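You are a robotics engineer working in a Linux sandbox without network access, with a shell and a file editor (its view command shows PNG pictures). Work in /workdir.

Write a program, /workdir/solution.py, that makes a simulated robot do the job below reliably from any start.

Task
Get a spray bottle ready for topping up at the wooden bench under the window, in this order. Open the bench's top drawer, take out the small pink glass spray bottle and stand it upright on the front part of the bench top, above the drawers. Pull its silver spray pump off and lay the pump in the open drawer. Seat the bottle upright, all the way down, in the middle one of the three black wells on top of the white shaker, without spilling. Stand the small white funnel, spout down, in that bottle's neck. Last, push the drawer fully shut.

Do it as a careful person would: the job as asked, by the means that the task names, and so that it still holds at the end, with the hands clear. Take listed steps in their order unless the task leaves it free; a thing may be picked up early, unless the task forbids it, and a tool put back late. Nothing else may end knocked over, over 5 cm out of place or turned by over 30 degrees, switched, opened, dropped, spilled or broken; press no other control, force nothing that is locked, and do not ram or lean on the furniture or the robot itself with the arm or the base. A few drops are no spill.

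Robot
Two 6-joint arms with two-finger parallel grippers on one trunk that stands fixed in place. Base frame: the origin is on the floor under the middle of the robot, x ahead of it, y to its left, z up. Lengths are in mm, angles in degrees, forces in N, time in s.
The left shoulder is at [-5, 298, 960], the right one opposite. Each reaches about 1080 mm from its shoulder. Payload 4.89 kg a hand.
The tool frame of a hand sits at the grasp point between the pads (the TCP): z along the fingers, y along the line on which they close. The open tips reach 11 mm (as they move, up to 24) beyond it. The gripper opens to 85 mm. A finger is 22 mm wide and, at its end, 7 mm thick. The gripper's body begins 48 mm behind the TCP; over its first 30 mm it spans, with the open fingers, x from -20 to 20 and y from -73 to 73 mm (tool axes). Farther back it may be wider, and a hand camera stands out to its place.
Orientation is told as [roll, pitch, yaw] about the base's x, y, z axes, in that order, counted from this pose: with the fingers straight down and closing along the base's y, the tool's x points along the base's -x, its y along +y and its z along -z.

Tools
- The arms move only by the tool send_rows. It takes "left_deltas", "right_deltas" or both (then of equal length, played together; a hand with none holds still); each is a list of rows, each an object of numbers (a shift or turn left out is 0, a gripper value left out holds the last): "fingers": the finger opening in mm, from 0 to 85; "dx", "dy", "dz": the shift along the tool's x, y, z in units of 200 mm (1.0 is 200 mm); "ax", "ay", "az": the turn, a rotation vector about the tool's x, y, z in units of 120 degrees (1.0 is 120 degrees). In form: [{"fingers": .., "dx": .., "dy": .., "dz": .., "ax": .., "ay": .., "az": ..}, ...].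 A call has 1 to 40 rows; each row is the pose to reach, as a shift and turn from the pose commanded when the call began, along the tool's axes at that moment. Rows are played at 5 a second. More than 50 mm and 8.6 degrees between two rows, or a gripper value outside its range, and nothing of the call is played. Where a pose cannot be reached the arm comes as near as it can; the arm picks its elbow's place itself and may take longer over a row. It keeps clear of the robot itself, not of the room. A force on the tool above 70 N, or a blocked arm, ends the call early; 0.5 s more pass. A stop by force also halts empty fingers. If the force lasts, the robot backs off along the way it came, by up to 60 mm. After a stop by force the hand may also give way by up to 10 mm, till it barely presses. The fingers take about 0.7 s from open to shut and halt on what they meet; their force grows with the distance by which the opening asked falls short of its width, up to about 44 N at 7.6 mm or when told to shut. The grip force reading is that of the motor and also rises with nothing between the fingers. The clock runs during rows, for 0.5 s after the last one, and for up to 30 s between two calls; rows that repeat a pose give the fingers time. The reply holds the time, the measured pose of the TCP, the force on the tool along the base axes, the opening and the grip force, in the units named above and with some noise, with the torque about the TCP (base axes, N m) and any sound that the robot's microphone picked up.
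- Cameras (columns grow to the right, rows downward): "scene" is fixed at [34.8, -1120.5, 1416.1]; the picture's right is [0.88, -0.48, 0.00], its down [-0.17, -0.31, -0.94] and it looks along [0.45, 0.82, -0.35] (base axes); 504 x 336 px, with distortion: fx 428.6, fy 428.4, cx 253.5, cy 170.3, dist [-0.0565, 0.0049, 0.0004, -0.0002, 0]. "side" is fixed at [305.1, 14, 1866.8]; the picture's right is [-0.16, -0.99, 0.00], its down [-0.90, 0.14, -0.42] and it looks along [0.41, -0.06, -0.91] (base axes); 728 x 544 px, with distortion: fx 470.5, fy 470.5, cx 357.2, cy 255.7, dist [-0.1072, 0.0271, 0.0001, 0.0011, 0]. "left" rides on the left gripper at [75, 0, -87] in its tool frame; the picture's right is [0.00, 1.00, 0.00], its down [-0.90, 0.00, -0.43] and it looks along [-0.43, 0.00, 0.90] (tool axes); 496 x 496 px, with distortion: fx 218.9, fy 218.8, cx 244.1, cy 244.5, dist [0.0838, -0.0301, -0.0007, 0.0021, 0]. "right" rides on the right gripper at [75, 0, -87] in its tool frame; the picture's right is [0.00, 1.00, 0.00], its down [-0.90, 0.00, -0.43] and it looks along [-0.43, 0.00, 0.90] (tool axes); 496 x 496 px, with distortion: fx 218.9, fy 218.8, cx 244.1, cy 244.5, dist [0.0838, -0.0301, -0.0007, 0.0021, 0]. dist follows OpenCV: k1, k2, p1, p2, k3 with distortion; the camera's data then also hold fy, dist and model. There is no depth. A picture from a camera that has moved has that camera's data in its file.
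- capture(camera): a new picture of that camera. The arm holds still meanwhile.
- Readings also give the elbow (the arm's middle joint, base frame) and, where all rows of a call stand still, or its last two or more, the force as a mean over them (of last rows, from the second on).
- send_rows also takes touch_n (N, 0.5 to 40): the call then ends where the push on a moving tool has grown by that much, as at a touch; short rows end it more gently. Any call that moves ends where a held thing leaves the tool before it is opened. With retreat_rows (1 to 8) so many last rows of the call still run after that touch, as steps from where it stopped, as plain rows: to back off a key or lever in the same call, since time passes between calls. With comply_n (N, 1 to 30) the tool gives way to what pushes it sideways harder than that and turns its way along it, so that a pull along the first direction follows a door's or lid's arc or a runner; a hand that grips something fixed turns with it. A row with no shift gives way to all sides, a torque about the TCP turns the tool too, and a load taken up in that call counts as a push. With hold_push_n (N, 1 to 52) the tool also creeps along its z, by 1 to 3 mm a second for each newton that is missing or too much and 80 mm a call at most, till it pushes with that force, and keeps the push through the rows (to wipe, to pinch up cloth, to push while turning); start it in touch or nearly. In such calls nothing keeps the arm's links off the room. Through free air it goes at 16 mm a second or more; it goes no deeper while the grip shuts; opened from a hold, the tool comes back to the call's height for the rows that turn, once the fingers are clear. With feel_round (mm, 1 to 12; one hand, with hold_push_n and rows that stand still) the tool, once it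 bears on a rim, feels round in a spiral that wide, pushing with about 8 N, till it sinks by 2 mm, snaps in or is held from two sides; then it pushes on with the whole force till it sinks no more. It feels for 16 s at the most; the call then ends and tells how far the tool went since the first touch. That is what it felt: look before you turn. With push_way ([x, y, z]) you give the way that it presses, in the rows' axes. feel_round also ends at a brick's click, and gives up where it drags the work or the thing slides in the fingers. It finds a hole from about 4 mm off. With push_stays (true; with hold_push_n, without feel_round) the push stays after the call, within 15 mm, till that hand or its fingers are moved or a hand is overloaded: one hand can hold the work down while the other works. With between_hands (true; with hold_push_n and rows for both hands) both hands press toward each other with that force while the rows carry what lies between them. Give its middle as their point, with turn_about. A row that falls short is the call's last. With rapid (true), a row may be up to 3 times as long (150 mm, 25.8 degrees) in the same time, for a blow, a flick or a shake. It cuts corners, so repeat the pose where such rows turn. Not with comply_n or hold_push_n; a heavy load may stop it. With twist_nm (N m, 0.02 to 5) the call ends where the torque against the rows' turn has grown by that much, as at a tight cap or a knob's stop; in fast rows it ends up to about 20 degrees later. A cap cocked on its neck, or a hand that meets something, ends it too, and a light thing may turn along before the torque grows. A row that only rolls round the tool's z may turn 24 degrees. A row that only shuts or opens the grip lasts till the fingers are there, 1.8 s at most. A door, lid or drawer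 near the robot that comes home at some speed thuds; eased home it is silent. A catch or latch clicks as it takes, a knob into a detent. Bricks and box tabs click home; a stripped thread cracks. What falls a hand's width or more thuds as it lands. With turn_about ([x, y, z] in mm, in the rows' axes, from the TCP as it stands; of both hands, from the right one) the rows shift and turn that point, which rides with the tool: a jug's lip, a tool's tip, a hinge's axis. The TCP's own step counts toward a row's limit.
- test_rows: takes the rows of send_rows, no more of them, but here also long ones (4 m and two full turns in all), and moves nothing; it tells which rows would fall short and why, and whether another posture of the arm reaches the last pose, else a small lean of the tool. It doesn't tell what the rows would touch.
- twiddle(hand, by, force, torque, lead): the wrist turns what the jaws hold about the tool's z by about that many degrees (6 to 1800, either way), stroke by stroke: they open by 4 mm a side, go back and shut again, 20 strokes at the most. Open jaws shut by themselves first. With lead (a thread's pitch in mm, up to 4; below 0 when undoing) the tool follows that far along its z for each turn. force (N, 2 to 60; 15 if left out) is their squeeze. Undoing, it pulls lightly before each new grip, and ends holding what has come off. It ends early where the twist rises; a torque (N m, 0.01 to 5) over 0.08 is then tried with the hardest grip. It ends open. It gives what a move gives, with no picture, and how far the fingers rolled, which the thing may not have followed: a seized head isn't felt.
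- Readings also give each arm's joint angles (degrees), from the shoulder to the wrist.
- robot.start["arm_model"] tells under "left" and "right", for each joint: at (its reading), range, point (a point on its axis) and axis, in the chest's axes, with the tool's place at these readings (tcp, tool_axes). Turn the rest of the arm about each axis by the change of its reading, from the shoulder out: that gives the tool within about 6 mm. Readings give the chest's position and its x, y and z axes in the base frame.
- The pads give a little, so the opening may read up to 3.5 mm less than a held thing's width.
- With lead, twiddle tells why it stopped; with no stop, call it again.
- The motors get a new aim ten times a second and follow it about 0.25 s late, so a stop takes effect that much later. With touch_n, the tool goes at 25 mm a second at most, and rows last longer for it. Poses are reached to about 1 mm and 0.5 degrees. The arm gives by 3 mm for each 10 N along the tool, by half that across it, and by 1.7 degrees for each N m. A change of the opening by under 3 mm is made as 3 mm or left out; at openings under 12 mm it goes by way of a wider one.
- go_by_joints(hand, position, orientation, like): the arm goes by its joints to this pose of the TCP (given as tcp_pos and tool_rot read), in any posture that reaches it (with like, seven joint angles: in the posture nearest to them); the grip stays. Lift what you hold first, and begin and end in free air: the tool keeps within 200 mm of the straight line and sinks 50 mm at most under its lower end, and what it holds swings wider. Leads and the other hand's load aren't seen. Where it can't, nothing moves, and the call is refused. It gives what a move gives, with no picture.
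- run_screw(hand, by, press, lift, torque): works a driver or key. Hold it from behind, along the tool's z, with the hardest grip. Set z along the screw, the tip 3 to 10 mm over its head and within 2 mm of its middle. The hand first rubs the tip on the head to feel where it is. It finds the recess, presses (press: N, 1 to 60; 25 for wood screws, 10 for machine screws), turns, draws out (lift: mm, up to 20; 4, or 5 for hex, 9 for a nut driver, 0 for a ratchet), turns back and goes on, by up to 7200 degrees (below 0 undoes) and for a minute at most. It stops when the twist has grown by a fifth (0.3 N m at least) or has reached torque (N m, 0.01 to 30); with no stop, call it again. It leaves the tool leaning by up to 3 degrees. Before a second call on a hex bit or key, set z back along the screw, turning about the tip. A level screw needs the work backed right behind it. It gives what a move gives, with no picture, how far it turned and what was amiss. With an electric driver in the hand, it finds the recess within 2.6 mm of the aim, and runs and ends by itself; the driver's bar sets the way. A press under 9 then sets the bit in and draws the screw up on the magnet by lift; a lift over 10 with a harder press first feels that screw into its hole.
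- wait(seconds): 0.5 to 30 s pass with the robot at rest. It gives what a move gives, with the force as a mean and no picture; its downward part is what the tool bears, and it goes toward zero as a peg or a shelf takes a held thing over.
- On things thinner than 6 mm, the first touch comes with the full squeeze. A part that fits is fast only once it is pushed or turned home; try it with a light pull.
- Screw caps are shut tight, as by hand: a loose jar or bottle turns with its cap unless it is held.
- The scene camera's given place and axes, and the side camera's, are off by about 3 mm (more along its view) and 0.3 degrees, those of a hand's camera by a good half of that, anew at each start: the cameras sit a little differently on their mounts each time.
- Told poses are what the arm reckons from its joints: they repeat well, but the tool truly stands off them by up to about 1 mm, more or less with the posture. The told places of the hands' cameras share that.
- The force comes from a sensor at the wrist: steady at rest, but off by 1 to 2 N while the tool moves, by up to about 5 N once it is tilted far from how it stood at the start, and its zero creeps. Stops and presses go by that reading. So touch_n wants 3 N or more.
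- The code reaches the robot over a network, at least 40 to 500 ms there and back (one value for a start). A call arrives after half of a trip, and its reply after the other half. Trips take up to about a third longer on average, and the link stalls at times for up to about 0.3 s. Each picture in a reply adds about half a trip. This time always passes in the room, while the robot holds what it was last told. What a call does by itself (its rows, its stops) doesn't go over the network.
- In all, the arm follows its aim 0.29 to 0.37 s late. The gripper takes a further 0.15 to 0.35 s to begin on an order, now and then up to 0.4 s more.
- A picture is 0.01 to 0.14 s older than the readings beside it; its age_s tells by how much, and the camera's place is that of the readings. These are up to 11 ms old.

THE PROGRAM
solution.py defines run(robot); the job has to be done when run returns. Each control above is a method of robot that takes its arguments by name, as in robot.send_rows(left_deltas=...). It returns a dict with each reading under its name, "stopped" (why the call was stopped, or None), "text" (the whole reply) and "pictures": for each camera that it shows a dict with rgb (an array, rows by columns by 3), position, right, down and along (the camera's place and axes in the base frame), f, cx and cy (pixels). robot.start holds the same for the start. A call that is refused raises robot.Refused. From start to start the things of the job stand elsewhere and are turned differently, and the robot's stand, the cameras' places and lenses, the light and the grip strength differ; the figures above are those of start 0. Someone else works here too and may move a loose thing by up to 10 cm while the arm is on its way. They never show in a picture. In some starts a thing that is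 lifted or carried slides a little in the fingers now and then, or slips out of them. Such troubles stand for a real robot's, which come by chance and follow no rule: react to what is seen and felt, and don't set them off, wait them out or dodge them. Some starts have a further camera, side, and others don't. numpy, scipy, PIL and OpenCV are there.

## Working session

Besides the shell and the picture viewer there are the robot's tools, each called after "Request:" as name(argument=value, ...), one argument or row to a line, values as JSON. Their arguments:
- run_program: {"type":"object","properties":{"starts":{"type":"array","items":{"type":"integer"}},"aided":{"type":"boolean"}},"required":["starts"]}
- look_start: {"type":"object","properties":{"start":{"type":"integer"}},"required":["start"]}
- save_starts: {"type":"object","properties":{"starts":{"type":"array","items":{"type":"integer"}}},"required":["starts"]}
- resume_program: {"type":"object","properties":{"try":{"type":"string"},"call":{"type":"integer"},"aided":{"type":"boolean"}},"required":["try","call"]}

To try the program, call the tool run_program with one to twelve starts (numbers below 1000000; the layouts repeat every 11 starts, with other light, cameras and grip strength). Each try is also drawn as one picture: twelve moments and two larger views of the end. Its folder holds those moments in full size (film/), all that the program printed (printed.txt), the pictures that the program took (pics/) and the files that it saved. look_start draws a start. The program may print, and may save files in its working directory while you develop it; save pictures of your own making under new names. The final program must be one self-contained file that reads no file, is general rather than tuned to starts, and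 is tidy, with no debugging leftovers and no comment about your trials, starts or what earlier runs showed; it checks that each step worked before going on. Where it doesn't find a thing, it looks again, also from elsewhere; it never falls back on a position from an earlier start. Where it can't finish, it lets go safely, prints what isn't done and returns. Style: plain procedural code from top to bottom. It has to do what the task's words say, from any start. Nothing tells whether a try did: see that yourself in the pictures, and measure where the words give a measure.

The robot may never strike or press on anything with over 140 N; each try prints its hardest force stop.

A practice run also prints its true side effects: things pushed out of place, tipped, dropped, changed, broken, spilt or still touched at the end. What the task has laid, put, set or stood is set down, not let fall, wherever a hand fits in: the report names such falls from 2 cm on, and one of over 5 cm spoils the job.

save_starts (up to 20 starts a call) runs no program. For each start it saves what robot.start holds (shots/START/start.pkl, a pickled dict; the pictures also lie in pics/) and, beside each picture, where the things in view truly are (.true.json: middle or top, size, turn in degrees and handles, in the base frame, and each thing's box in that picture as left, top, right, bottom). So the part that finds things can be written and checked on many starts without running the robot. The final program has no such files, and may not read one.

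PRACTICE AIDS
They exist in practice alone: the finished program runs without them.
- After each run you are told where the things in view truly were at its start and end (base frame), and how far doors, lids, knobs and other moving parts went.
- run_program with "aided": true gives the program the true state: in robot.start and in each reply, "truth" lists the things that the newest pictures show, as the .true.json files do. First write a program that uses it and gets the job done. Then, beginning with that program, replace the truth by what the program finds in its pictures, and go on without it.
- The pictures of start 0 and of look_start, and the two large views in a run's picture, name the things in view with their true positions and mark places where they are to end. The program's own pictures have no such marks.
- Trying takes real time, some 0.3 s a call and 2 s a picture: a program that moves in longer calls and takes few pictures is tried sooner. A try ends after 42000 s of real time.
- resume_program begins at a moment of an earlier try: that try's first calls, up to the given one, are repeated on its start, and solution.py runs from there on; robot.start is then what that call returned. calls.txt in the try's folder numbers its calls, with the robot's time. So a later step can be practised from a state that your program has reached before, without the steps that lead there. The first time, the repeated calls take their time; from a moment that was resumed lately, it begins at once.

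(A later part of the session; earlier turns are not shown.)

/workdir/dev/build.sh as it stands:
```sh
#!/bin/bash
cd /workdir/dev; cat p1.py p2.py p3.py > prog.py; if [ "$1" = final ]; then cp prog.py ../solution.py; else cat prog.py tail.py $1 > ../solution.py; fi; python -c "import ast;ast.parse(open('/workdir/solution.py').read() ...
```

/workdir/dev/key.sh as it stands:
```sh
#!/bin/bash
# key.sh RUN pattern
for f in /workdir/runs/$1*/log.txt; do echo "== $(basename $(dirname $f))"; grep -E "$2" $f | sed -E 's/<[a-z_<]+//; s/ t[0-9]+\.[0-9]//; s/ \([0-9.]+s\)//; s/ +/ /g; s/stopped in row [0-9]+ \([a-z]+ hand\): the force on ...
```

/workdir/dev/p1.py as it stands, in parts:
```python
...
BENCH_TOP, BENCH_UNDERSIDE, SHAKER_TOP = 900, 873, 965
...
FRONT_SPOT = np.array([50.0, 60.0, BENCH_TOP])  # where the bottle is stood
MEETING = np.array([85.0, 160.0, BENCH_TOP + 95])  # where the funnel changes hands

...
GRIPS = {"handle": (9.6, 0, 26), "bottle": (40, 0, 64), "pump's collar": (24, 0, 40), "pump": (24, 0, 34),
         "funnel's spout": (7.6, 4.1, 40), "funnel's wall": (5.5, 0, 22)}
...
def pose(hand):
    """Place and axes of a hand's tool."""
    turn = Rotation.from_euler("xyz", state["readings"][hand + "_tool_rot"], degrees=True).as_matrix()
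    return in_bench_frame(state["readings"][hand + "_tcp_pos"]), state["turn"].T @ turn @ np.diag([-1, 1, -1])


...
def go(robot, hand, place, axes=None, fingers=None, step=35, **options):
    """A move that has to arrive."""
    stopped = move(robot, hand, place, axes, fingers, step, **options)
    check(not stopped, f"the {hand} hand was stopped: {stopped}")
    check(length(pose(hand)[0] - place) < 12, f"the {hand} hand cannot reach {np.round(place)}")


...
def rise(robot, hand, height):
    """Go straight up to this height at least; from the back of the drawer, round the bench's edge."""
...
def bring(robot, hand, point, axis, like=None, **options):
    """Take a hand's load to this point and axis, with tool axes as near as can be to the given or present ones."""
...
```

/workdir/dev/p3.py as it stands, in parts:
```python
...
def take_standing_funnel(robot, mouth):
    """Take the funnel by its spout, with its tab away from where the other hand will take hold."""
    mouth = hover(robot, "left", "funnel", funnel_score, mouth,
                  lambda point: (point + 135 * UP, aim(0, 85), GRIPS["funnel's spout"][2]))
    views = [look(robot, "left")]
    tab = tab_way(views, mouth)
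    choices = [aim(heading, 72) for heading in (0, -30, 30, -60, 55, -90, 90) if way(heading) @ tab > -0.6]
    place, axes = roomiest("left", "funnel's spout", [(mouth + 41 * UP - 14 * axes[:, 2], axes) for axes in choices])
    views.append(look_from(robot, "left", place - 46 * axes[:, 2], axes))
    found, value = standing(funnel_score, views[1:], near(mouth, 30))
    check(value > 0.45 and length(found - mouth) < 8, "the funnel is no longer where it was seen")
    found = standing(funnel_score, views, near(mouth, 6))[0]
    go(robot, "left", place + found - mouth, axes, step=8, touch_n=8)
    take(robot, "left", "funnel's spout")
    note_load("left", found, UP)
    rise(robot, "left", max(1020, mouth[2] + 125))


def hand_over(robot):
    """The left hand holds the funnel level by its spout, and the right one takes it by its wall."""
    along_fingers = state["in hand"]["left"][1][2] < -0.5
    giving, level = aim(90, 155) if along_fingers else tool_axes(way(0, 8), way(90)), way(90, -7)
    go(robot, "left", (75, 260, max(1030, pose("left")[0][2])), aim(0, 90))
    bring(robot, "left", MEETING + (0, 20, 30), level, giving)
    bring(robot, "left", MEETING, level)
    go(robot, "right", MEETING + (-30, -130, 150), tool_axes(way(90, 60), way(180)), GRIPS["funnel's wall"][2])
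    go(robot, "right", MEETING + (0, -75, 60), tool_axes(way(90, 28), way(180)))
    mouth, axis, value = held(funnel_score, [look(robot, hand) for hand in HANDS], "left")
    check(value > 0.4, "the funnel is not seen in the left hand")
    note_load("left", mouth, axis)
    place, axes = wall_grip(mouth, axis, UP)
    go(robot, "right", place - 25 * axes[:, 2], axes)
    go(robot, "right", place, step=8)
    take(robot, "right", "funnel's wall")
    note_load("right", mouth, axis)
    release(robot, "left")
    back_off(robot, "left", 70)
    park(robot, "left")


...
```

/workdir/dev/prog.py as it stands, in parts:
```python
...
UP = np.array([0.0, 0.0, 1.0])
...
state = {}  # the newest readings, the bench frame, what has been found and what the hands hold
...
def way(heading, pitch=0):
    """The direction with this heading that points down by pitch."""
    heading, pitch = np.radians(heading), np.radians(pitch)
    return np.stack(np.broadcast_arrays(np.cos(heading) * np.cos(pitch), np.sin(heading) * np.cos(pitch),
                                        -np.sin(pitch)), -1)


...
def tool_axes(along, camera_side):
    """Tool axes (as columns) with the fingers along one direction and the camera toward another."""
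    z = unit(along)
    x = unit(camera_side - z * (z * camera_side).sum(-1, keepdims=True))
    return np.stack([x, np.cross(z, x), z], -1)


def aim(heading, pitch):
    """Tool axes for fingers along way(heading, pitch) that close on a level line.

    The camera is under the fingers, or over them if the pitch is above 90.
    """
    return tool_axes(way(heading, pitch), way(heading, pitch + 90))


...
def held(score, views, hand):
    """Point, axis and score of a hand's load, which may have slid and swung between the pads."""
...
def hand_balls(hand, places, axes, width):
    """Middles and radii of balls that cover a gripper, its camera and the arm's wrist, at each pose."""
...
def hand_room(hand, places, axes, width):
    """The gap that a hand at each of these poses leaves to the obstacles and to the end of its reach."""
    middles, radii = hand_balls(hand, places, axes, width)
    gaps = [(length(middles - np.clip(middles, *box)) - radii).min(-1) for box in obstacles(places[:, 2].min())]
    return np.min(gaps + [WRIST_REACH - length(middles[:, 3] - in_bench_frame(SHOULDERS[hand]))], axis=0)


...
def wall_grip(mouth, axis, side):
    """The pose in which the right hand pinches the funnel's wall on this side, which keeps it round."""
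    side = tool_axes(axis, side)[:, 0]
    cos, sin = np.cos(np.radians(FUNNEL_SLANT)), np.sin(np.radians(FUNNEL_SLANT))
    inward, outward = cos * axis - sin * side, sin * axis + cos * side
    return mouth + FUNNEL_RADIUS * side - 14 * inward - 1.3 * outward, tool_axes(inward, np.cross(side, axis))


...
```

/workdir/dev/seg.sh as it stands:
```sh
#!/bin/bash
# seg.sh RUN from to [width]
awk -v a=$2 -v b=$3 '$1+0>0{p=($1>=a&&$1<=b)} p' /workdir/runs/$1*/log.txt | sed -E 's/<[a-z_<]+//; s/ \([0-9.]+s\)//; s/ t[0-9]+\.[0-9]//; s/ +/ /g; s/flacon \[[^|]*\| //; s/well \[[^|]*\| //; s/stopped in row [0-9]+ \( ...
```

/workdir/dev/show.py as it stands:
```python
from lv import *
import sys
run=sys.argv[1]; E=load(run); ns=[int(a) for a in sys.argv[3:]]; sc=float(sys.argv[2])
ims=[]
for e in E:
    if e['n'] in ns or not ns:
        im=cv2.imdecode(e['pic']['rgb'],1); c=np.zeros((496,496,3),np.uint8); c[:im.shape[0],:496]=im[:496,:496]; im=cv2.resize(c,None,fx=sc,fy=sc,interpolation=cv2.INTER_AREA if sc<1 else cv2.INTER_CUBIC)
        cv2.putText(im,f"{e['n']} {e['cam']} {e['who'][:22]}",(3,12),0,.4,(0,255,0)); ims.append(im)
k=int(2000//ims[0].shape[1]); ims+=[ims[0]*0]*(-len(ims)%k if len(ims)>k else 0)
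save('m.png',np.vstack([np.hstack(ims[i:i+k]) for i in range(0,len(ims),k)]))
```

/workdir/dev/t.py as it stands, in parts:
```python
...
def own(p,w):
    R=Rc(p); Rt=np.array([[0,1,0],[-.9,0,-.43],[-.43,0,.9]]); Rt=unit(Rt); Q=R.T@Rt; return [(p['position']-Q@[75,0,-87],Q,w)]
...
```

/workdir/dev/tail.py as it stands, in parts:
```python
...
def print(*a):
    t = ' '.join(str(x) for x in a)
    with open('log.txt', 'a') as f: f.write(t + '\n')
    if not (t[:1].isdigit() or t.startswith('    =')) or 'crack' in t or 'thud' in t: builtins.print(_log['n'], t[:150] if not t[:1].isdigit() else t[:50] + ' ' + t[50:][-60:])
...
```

View /workdir/runs/043_start105/film.png

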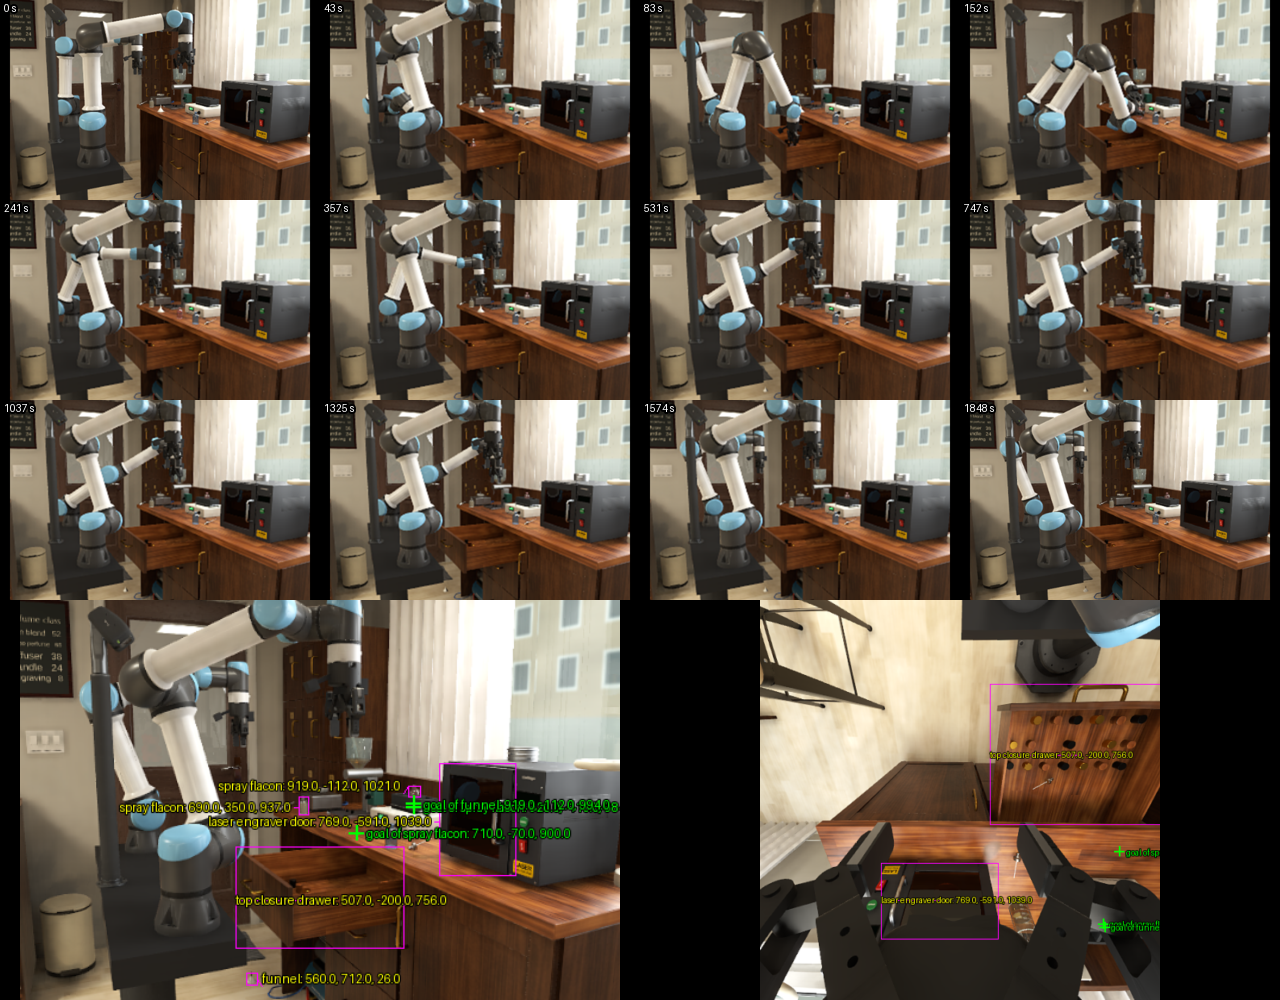

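```bash
cd /workdir/runs && ls 043_start103 043_start103/pics | head -60 | tr '\n' ' '; echo; sed -n 125,150p 043_start103/calls.txt | tr '\n' ';'; echo; sed -n 125,150p 043_start105/calls.txt | tr '\n' ';'; echo; cd ../dev; for r in 023_start15 033_start13; do echo == $r; grep -n -B3 "is not in the" ../runs/$r/log.txt | cut -c1-210 | head -8; done
```

```text
043_start103: calls.txt film film.png pics printed.txt solution.py  043_start103/pics: 000_left.json 000_left.png 000_right.json 000_right.png 000_scene.json 000_scene.png 000_side.json 000_side.png 002_left.json 002_left.png 004_right.json 004_right.png 009_left.json 009_left.png 012_left.json 012_left.png 015_left.json 015_left.png 017_left.json 017_left.png 028_left.json 028_left.png 033_right.json 033_right.png 036_right.json 036_right.png 040_right.json 040_right.png 043_right.json 043_right.png 045_right.json 045_right.png 048_right.json 048_right.png 067_right.json 067_right.png 069_right.json 069_right.png 072_right.json 072_right.png 074_right.json 074_right.png 077_right.json 077_right.png 078_right.json 078_right.png 082_right.json 082_right.png 111_left.json 111_left.png 113_left.json 
125 361.8 s send_rows;126 362.0 s capture;127 364.4 s send_rows;128 364.6 s capture;129 367.9 s send_rows;130 368.2 s capture;131 368.9 s capture;132 370.9 s send_rows;133 371.1 s capture;134 374.6 s send_rows;135 376.7 s send_rows;136 378.6 s send_rows;137 382.6 s send_rows;138 384.9 s send_rows;139 387.5 s send_rows;140 389.6 s send_rows;141 392.1 s send_rows;142 396.5 s send_rows;143 401.8 s send_rows;144 402.1 s capture;145 405.5 s send_rows;146 405.7 s capture;147 408.5 s send_rows;148 413.6 s send_rows;149 418.2 s send_rows;150 418.5 s capture;
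125 353.0 s send_rows;126 353.2 s capture;127 356.6 s send_rows;128 356.9 s capture;129 357.4 s capture;130 359.1 s send_rows;131 359.3 s capture;132 362.7 s send_rows;133 364.5 s send_rows;134 366.3 s send_rows;135 370.1 s send_rows;136 372.2 s send_rows;137 376.8 s send_rows;138 378.2 s send_rows;139 382.2 s send_rows;140 384.2 s send_rows;141 386.6 s send_rows;142 388.1 s send_rows;143 392.8 s send_rows;144 395.2 s send_rows;145 399.4 s send_rows;146 404.6 s send_rows;147 404.9 s capture;148 408.1 s send_rows;149 408.3 s capture;150 411.0 s send_rows;
== 023_start15
171-146 rise<park<hand_over l t431.9 [  85.6  277.  1079.8] F[ 0.2  1.6 -4.6] w39.9/0.2 other F[-0.8 -1.2  1. ] w5.3/27.0
172-147 park<hand_over<place_funnel l t436.7 [-277.2  533.9 1199.4] F[ 0.5 -0.2 -0.4] w85.1/0.1 other F[-1.4 -1.1  1.2] w5.3/28.1
173-148 rise<insert_funnel<place_funnel r t439.1 [  83.5  144.3 1071.2] F[-1.5 -1.3  0.9] w0.0/23.7 >> ['stopped in row 9 (right hand): the held thing left the tool; the commanded pose is now the measured one']
174:While trying to stand the funnel in the bottle: the funnel is not in the right hand.
== 033_start13
169-144 rise<park<hand_over l t378.4 [  85.3  276.9 1079.8] F[1.4 4.1 2.8] w40.0/0.0 other F[ 0.5 -0.7  0.4] w5.7/19.1
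170-145 park<hand_over<place_funnel l t382.9 [-229.7  483.4 1200.3] F[0.2 0.4 0. ] w85.3/0.1 other F[ 0.4 -0.6  0.4] w5.7/18.0
171-146 rise<insert_funnel<place_funnel r t384.3 [  84.7  143.8 1046.8] F[ 0.5 -0.2 -0.3] w0.0/16.9 >> ['stopped in row 5 (right hand): the held thing left the tool; the commanded pose is now the measured one']
172:While trying to stand the funnel in the bottle: the funnel's wall is not in the right hand.
```

```bash
cd /workdir/dev && cat > t23.py <<'E'
from lv import *
from scipy.spatial.transform import Slerp
state.update(origin=np.array([630,-200,0.]),turn=np.eye(3),handle=np.array([-357.,0,798]),well=np.array([290.,90,984]),bottle=np.array([290.,90,984]))
M=np.array([100,160,942.]); level=way(90,-7)
def clear(hand,p,R,w,own=None):
    m,r=hand_balls(hand,p[None],R,w); out=[(m[0,:,2]-r).min()-900, hand_room(hand,p[None],R,w)[0]]
    if own is not None:
        c,a=p+R@own[0],R@own[1]; out.append(c[2]-33*np.sqrt(max(0,1-a[2]**2))-900)
    return out
def path(hand,A,B,w,own=None):
    s=Slerp([0,1],Rotation.from_matrix([A[1],B[1]]))
    return np.min([clear(hand,A[0]+(B[0]-A[0])*t,s(t).as_matrix(),w,own) for t in np.linspace(0,1,21)],0)
for h in (0,-30,30,-60,55,-90,90):
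    R=aim(h,72); mouth=np.array([60,330,900.]); p=mouth+41*UP-14*R[:,2]; own=((mouth-p)@R,UP@R)
    P0=(np.r_[p[:2],980],R); P1=(np.array([100,250,980.]),aim(0,90))
    def br(pt):
        like=aim(90,155); ax=Rotation.align_vectors([level],[like@own[1]])[0].as_matrix()@like; return pt-ax@own[0],ax
    P2,P3=br(M+(0,20,10)),br(M)
    print(h,path('left',P0,P1,8,own),path('left',P1,P2,8,own),path('left',P2,P3,8,own),clear('left',*P3,40))
print(hand_balls('left',P3[0][None],P3[1],40)[0][0][[3,-4,-3,-2,-1]])
G=wall_grip(M,level,UP)
A=(M+(-30,-130,150),tool_axes(way(90,60),way(180))); B=(M+(0,-75,60),tool_axes(way(90,28),way(180)))
print('right',path('right',A,B,22),path('right',B,G,22)); print(hand_balls('right',B[0][None],B[1],22)[0][0][[3,-4,-3,-2,-1]])
E
python t23.py; python - <<'E'
import cv2,numpy as np
a=cv2.imread('/workdir/runs/032_start7/film/'+sorted(__import__('os').listdir('/workdir/runs/032_start7/film'))[9]); print(a.shape, sorted(__import__('os').listdir('/workdir/runs/032_start7/film')))
b=cv2.imread('/workdir/start0/pics/000_side.png')
a=cv2.resize(a,(int(a.shape[1]*544/a.shape[0]),544)); cv2.imwrite('/workdir/dev/m.png',np.hstack([a,b]))
E
```

```text
0 [58.   66.24 16.81] [45.53 46.74  8.48] [35.53 45.14  9.25] [np.float64(35.53235265005526), np.float64(36.28762108256739)]
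-30 [57.88 66.24 16.81] [45.53 46.74  8.48] [35.53 45.14  9.25] [np.float64(35.53235265005526), np.float64(36.28762108256739)]
30 [57.88 66.24 16.81] [45.53 46.74  8.48] [35.53 45.14  9.25] [np.float64(35.53235265005526), np.float64(36.28762108256739)]
-60 [57.7  66.24 16.81] [45.53 46.74  8.48] [35.53 45.14  9.25] [np.float64(35.53235265005526), np.float64(36.28762108256739)]
55 [57.73 66.24 16.81] [45.53 46.74  8.48] [35.53 45.14  9.25] [np.float64(35.53235265005526), np.float64(36.28762108256739)]
-90 [57.51 66.24 16.81] [45.53 46.74  8.48] [35.53 45.14  9.25] [np.float64(35.53235265005526), np.float64(36.28762108256739)]
90 [57.51 66.24 16.81] [45.53 46.74  8.48] [35.53 45.14  9.25] [np.float64(35.53235265005526), np.float64(36.28762108256739)]
[[ 100.    432.71 1055.19]
 [  21.71  439.66 1040.27]
 [ -41.9   445.31 1028.16]
 [  10.1   531.05 1036.54]
 [  16.74  605.76 1036.54]]
right [68.35 95.57] [38.6 92. ]
[[ 100.   -128.67 1115.61]
 [  20.31 -125.35 1121.87]
 [ -44.43 -122.65 1126.95]
 [  -3.36 -214.44 1123.43]
 [  -6.49 -289.37 1123.43]]
(400, 640, 3) ['00_0s.png', '01_25s.png', '02_48s.png', '03_78s.png', '04_99s.png', '05_131s.png', '06_157s.png', '07_234s.png', '08_293s.png', '09_372s.png', '10_440s.png', '11_527s.png']
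```

View /workdir/dev/m.png

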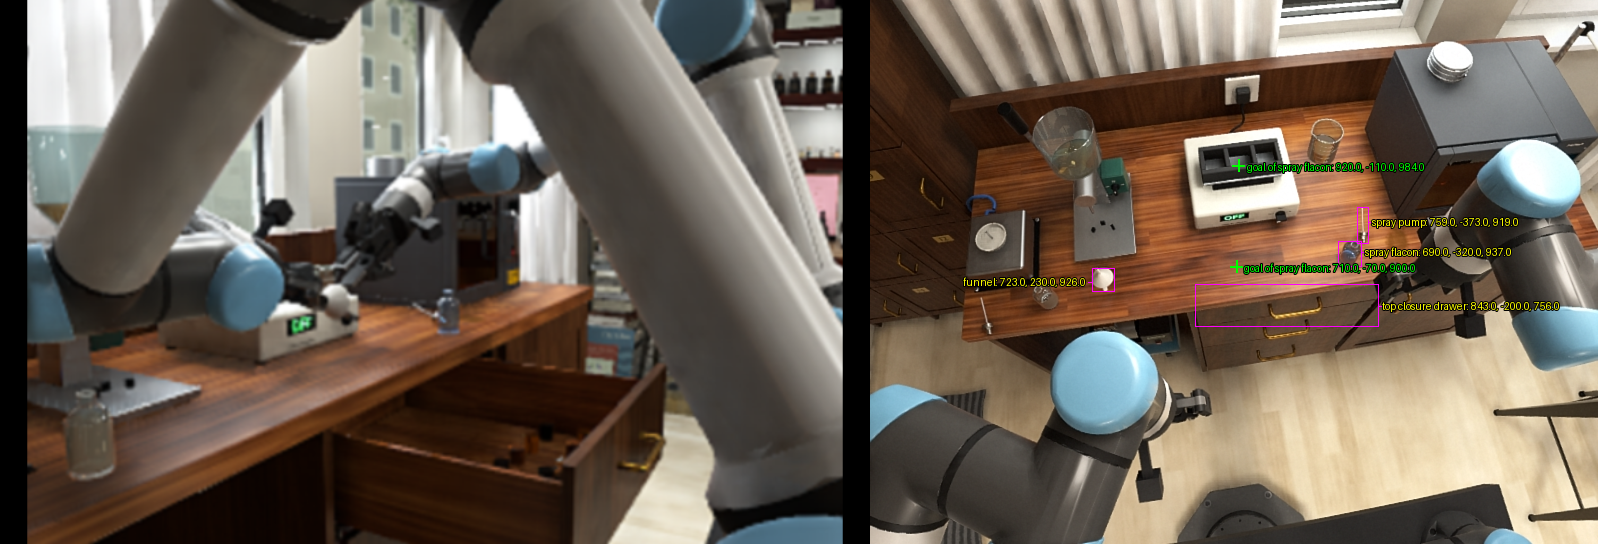

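```bash
cd /workdir/dev && cp p1.py p1_d.py && cp p3.py p3_d.py && python - <<'E'
s=open('p1.py').read()
a='MEETING = np.array([85.0, 160.0, BENCH_TOP + 95])  # where the funnel changes hands'
assert a in s
open('p1.py','w').write(s.replace(a,'MEETING = np.array([100.0, 160.0, BENCH_TOP + 42])  # where the funnel changes hands, just clear of the bench'))
s=open('p3.py').read()
def rep(a,b,n=1):
    global s
    assert s.count(a)==n,(a,s.count(a))
    s=s.replace(a,b)
rep('''    rise(robot, "left", max(1020, mouth[2] + 125))
''','''    rise(robot, "left", max(BENCH_TOP, mouth[2]) + (80 if 0 < mouth[0] < 140 else 125))
''')
old=s[s.index('    along_fingers = state'):s.index('    mouth, axis, value = held(funnel_score')]
rep(old,'''    giving, meeting, level = aim(90, 152), MEETING, way(90, -10)
    if state["in hand"]["left"][1][2] > -0.5:  # the spout lies across the fingers, so one of them will be under it
        giving, meeting = tool_axes(way(0, 8), way(90)), MEETING + 53 * UP
    go(robot, "left", (meeting[0], 250, pose("left")[0][2]), aim(0, 90))
    bring(robot, "left", meeting + (0, 20, 10), level, giving)
    bring(robot, "left", meeting, level)
    go(robot, "right", meeting + (-30, -130, 150), tool_axes(way(90, 60), way(180)), GRIPS["funnel's wall"][2])
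    go(robot, "right", meeting + (0, -75, 60), tool_axes(way(90, 28), way(180)))
''')
open('p3.py','w').write(s)
E
./build.sh
```

```text
(no output)
```

Request:
run_program(
  starts=[103,105,13],
  aided=true,
)

```text
start 103: the program ran to its end; ended at 1303 s after 297 calls; force stops 0; side effects: none; picture: runs/044_start103/film.png
truly, at the start (base frame, mm): top closure drawer middle [893.0, -250.0, 756.0], slid to 0.0 (shut 0.0, open 354.0); bottling bench front top [760.0, -120.0, 900.0], turned -90.0 degrees; shaker middle well top [970.0, -160.0, 984.0], turned -90.0 degrees; funnel middle [739.0, 140.0, 926.0], turned -98.0 degrees; spray flacon middle [740.0, -370.0, 937.0], turned -180.0 degrees; laser engraver door middle [819.0, -641.0, 1039.0], turned to 0.0 degrees (shut 0.0, open 110.0)
truly, at the end (base frame, mm): top closure drawer middle [558.0, -250.0, 756.0], slid to 335.1 (shut 0.0, open 354.0); spray flacon middle [731.0, -191.0, 937.0], turned -175.0 degrees; bottling bench front top [760.0, -120.0, 900.0], turned -90.0 degrees; top closure drawer inside top [541.0, -250.0, 717.0], turned -90.0 degrees; shaker middle well top [970.0, -160.0, 984.0], turned -90.0 degrees; funnel middle [739.0, 140.0, 926.0], turned -98.0 degrees; spray flacon middle [740.0, 300.0, 937.0], turned -180.0 degrees; spray pump middle [719.0, 437.0, 919.0], turned -90.0 degrees
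truly, parts that move: top closure drawer slides from 0 (shut) to 354 (open) mm: 0 at the start, 0 to 335.1 on the way, 335.1 at the end; laser engraver door turns from 0 (shut) to 110 (open) degrees: 0 at the start, 0 to 0 on the way, 0 at the end; shaker speed dial turns from 0 (shut) to 180 (open) degrees: 0 at the start, 0 to 0 on the way, 0 at the end; shaker tray slides from 0 (shut) to 12 (open) mm: 0 at the start, 0 to 0 on the way, 0 at the end; middle closure drawer slides from 0 (shut) to 354 (open) mm: 0 at the start, 0 to 0 on the way, 0 at the end; piston filler dose dial turns from 0 (shut) to 180 (open) degrees: 90 at the start, 90 to 90 on the way, 90 at the end; piston filler lever turns from 0 (shut) to 65 (open) degrees: -0 at the start, -0 to -0 on the way, -0 at the end; air rinser valve plate slides from 0 (shut) to 5 (open) mm: -0 at the start, -0 to -0 on the way, -0 at the end
78 78 lay_pump<move_pump l t188.3 [-211.6  -88.4  963  left the tool; the commanded pose is now the measured one']
78 While trying to lay the pump in the drawer: the pump is not in the left hand.
123 While trying to lay the pump in the drawer: there is no room to take the pump.
166 While trying to lay the pump in the drawer: there is no room to take the pump.
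209 While trying to lay the pump in the drawer: there is no room to take the pump.
252 While trying to lay the pump in the drawer: there is no room to take the pump.
295 While trying to lay the pump in the drawer: there is no room to take the pump.
297 Not done: lay the pump in the drawer; seat the bottle in the shaker; stand the funnel in the bottle; shut the drawer.

start 105: the program ran to its end; ended at 538 s after 192 calls; force stops 0; side effects: none; picture: runs/044_start105/film.png
truly, at the start (base frame, mm): top closure drawer middle [843.0, -200.0, 756.0], slid to 0.0 (shut 0.0, open 354.0); bottling bench front top [710.0, -70.0, 900.0], turned -90.0 degrees; shaker middle well top [920.0, -110.0, 984.0], turned -90.0 degrees; funnel middle [674.0, 130.0, 926.0], turned -44.0 degrees; laser engraver door middle [769.0, -591.0, 1039.0], turned to 0.0 degrees (shut 0.0, open 110.0); spray flacon middle [690.0, -320.0, 937.0], turned 180.0 degrees; spray pump middle [759.0, -373.0, 919.0], turned -90.0 degrees; shaker speed dial middle [800.0, -185.0, 938.0], turned to 0.0 degrees (shut 0.0, open 180.0); spray flacon middle [690.0, 350.0, 937.0], turned 180.0 degrees; laser engraver start button middle [755.0, -765.0, 1050.0], slid to -0.0 (shut 0.0, open 3.0)
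truly, at the end (base frame, mm): top closure drawer middle [843.0, -200.0, 756.0], slid to 0.0 (shut 0.0, open 354.0); spray flacon middle [919.0, -111.0, 1021.0], turned -168.0 degrees; bottling bench front top [710.0, -70.0, 900.0], turned -90.0 degrees; shaker middle well top [920.0, -110.0, 984.0], turned -90.0 degrees; funnel middle [920.0, -107.0, 1062.0], turned 69.0 degrees; spray flacon middle [690.0, 350.0, 937.0], turned 180.0 degrees; laser engraver door middle [769.0, -591.0, 1039.0], turned to 0.0 degrees (shut 0.0, open 110.0); spray pump middle [669.0, 487.0, 919.0], turned -90.0 degrees
truly, parts that move: top closure drawer slides from 0 (shut) to 354 (open) mm: 0 at the start, 0 to 336 on the way, 0 at the end; laser engraver door turns from 0 (shut) to 110 (open) degrees: 0 at the start, 0 to 0 on the way, 0 at the end; shaker speed dial turns from 0 (shut) to 180 (open) degrees: 0 at the start, 0 to 0 on the way, 0 at the end; laser engraver start button slides from 0 (shut) to 3 (open) mm: -0 at the start, -0 to -0 on the way, -0 at the end; shaker tray slides from 0 (shut) to 12 (open) mm: 0 at the start, 0 to 0 on the way, 0 at the end; middle closure drawer slides from 0 (shut) to 354 (open) mm: 0 at the start, 0 to 0 on the way, 0 at the end; piston filler dose dial turns from 0 (shut) to 180 (open) degrees: 90 at the start, 90 to 90 on the way, 90 at the end; piston filler lever turns from 0 (shut) to 65 (open) degrees: -0 at the start, -0 to -0 on the way, -0 at the end
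186 186 slide_drawer<shut_drawer l t524.0 [-24.   17.1 e now lies on the row's line, as far along as the tool got"]
192 The bottle is ready for topping up.

start 13: the program ran to its end; ended at 566 s after 217 calls; force stops 0; side effects: none; picture: runs/044_start13/film.png
truly, at the start (base frame, mm): top closure drawer middle [843.0, -200.0, 756.0], slid to 0.0 (shut 0.0, open 354.0); bottling bench front top [710.0, -70.0, 900.0], turned -90.0 degrees; shaker middle well top [920.0, -110.0, 984.0], turned -90.0 degrees; funnel middle [711.0, 92.0, 926.0], turned 52.0 degrees; spray flacon middle [690.0, -320.0, 937.0], turned 180.0 degrees; spray pump middle [759.0, -373.0, 919.0], turned -90.0 degrees; laser engraver door middle [769.0, -591.0, 1039.0], turned to 0.0 degrees (shut 0.0, open 110.0); spray flacon middle [690.0, 350.0, 937.0], turned 180.0 degrees; shaker speed dial middle [800.0, -185.0, 938.0], turned to 0.0 degrees (shut 0.0, open 180.0)
truly, at the end (base frame, mm): top closure drawer middle [843.0, -200.0, 756.0], slid to 0.0 (shut 0.0, open 354.0); spray flacon middle [918.0, -111.0, 1021.0], turned -169.0 degrees; bottling bench front top [710.0, -70.0, 900.0], turned -90.0 degrees; shaker middle well top [920.0, -110.0, 984.0], turned -90.0 degrees; funnel middle [922.0, -113.0, 1062.0], turned -25.0 degrees; spray flacon middle [690.0, 350.0, 937.0], turned 180.0 degrees; laser engraver door middle [769.0, -591.0, 1039.0], turned to 0.0 degrees (shut 0.0, open 110.0); spray pump middle [669.0, 487.0, 919.0], turned -90.0 degrees
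truly, parts that move: top closure drawer slides from 0 (shut) to 354 (open) mm: 0 at the start, 0 to 337.2 on the way, 0 at the end; laser engraver door turns from 0 (shut) to 110 (open) degrees: 0 at the start, 0 to 0 on the way, 0 at the end; shaker speed dial turns from 0 (shut) to 180 (open) degrees: 0 at the start, 0 to 0 on the way, 0 at the end; shaker tray slides from 0 (shut) to 12 (open) mm: 0 at the start, -0.1 to 0 on the way, -0.1 at the end; middle closure drawer slides from 0 (shut) to 354 (open) mm: 0 at the start, 0 to 0 on the way, 0 at the end; piston filler dose dial turns from 0 (shut) to 180 (open) degrees: 90 at the start, 90 to 90 on the way, 90 at the end; piston filler lever turns from 0 (shut) to 65 (open) degrees: -0 at the start, -0 to -0 on the way, -0 at the end; air rinser valve plate slides from 0 (shut) to 5 (open) mm: -0 at the start, -0 to -0 on the way, -0 at the end
217 The bottle is ready for topping up.
```

```bash
cd /workdir/dev; ./seg.sh 044_start103 66 124 140 | sed 's/funnel \[[^|]*| //' | grep -v "survey [lr] \|PIC [a-z]* funnel" | grep -v "park\|rise\|recover" ; ./key.sh 044_start13 "hand_over|see_spout.*score|heard" 150 | grep -v PIC | cut -c1-140 | tail -32; python show.py 044_start103 1 86 88
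```

```text
66 pull_pump l [ 51.1 105.1 1009.1] F[-0.5 1.7 -0.6] w39.6/0.0 other F[-1.9 3.1 -0.7] w38.4/38.0
67 pull_pump l [ 50.6 68.2 982.8] F[ 0.1 1.8 -1.4] w39.6/0.1 other F[-2. 3.1 -0.6] w38.4/38.1 GAP 14
68 take l [ 50.7 68.3 982.8] F[ 0.4 2.3 -1.2] w23.7/39.0 other F[-1.8 3. -0.7] w38.4/38.4 GAP 20
69 pull_pump l [ 50.8 68.2 1003.6] F[ 0.3 1.6 -1.9] w23.7/39.1 other F[-1.9 3. -0.6] w38.4/37.7 >> ['heard: pop']
70 pull_pump l [ 50.6 67.8 1068.8] F[ 0.2 1.9 -2.4] w23.7/39.1 other F[-1.9 2.8 -0.6] w38.4/38.1
71 pull_pump l [ -80.3 149.6 1062.5] F[ 0.5 1.2 -1.1] w23.7/38.8 other F[-2. 2.7 -0.7] w38.4/38.4
72 lower r [ 42.6 53.6 928.3] F[-1.6 2.8 -0.4] w38.4/37.8 other F[ 0.3 1. -1.2] w23.7/39.3 >> ["TOUCH
73 release r [ 42.6 53.6 928.2] F[-1.8 2.7 -0.8] w64.4/0.2 other F[ 0.5 1.2 -1.3] w23.7/38.4
74 back_off r [ -9.9 16.8 956.6] F[-1.5 3.2 -0.9] w64.4/0.0 other F[ 0.6 1.2 -1. ] w23.7/39.0
77 lay_pump l [-110.2 100.2 1019.9] F[0.2 0.7 0.6] w22.4/39.5
78 lay_pump l [-211.6 -88.4 963.2] F[-0.1 0.6 0.3] w0.0/31.4 >> ['heard: thud', 'stopped in row 12 (left hand): the held thing left the tool
While trying to lay the pump in the drawer: the pump is not in the left hand.
79 release l [-211.5 -88.2 963.2] F[-0.1 0.6 0.3] w34.0/0.0
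84 survey PIC right 
86 survey PIC right 
88 survey PIC right 
 = pump_spot move_pump [-211.5 32. 743. ] 60
89 hover r [ 35.6 58.9 1032.2] F[-0.1 0.3 -0.2] w64.4/0.1
 = best_fit standing [ 50. 58.9 900. ] score 0.44
95 survey PIC left 
97 survey PIC left 
99 survey PIC left 
 = lying find [ 94.4 24.8 716.8] axis [-0.985, -0.021, 0.174] score 0.33
 = lying find [ 39.6 -139.6 899.8] axis [0.086, 0.981, 0.174] score 0.36
 = lying find [149. 426. 899.8] axis [-0.052, -0.983, 0.174] score 0.35
115 survey PIC left 
117 survey PIC left 
 = lying find [108.5 73.6 716.8] axis [-0.984, 0.03, 0.174] score 0.28
 = lying find [170.3 141.6 935.1] axis [0.246, -0.919, -0.309] score 0.44
While trying to lay the pump in the drawer: there is no room to take the pump.
== 044_start13
66 take l [ 49.5 68.6 984. ] F[0.6 4.6 2.8] w23.2/20.8 other F[ 1.6 -3. 1.9] w37.3/21.0 >> ['heard: pop'] GAP 19
136 hand_over l [ 99.6 250.1 979.9] F[0.3 0.5 0.6] w7.6/17.5
137 hand_over l [100.8 233.2 965.6] F[1.7 3.5 3.2] w7.6/17.8
138 hand_over l [100.7 212. 955.9] F[1.5 4.4 3.5] w7.6/17.2
139 hand_over r [ 68. 31.4 1091. ] F[ 0.1 -0.2 -0.3] w21.6/0.0 other F[1.9 4.5 3.1] w7.6/17.6
140 hand_over r [ 100.9 84.1 1002.4] F[ 0.7 -0.9 0.7] w21.6/0.0 other F[1.6 4.6 3.3] w7.6/17.4
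 = held hand_over [100. 158.2 944.6] axis [0.022, 0.99, 0.141] score 0.74
143 hand_over r [ 98.9 120.6 984.8] F[ 1. -1. 0.] w21.6/0.1 other F[1.3 4.3 3.4] w7.6/17.6
144 hand_over r [100. 141.4 973.1] F[ 0.6 -0.9 0.3] w21.6/0.1 other F[1.4 4.5 3.3] w7.6/18.1
145 take r [100. 141.4 973. ] F[ 0.6 -0.7 0.5] w13.5/0.2 other F[1.4 4.4 3.3] w7.6/17.1
146 take r [100. 141.5 973.1] F[ 0.7 -0.4 1.2] w5.7/18.7 other F[1.6 4.2 2.7] w7.6/17.0
147 release l [100.7 212.2 955.7] F[1.5 4.5 3.2] w40.0/0.1 other F[ 0.6 -0.7 0.3] w5.7/18.9
148 back_off l [100.9 273.8 988.7] F[1.4 2.9 2.7] w40.0/0.1 other F[ 0.6 -0.7 0.6] w5.7/19.1
149 rise l [ 101.3 273.7 1080. ] F[0.5 3.7 2.3] w40.0/0.0 other F[ 0.6 -0.8 0.5] w5.7/19.3
150 park l [ 79.8 273.8 1079.4] F[1.6 4.2 3.1] w40.0/0.0 other F[ 0.6 -0.8 0.1] w5.7/18.9
151 park l [-229.4 482.4 1202.1] F[0.3 0.1 0.3] w85.3/0.1 other F[ 0.7 -0.6 -0.3] w5.7/19.2
 = held see_spout [ 290.9 92.7 1127.6] axis [0.037, 0.008, -0.999] score 0.66
 = held see_spout [ 288.4 92.7 1126.6] axis [0.011, -0.029, -1.0] score 0.67
 = held see_spout [ 286.7 94.5 1108.2] axis [0.244, 0.091, -0.966] score 0.45
 = held see_spout [ 287.2 92.3 1131.4] axis [0.219, 0.138, -0.966] score 0.59
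 = held see_spout [ 288.4 92.5 1126.4] axis [-0.004, -0.006, -1.0] score 0.61
 = held see_spout [ 288.9 91.7 1111. ] axis [0.015, -0.001, -1.0] score 0.49
 = held see_spout [ 289.9 92.3 1126.6] axis [0.003, -0.011, -1.0] score 0.60
 = held see_spout [ 289.5 91.5 1126.4] axis [-0.009, -0.002, -1.0] score 0.62
 = held see_spout [ 289.4 94.3 1104.2] axis [0.004, -0.052, -0.999] score 0.40
```

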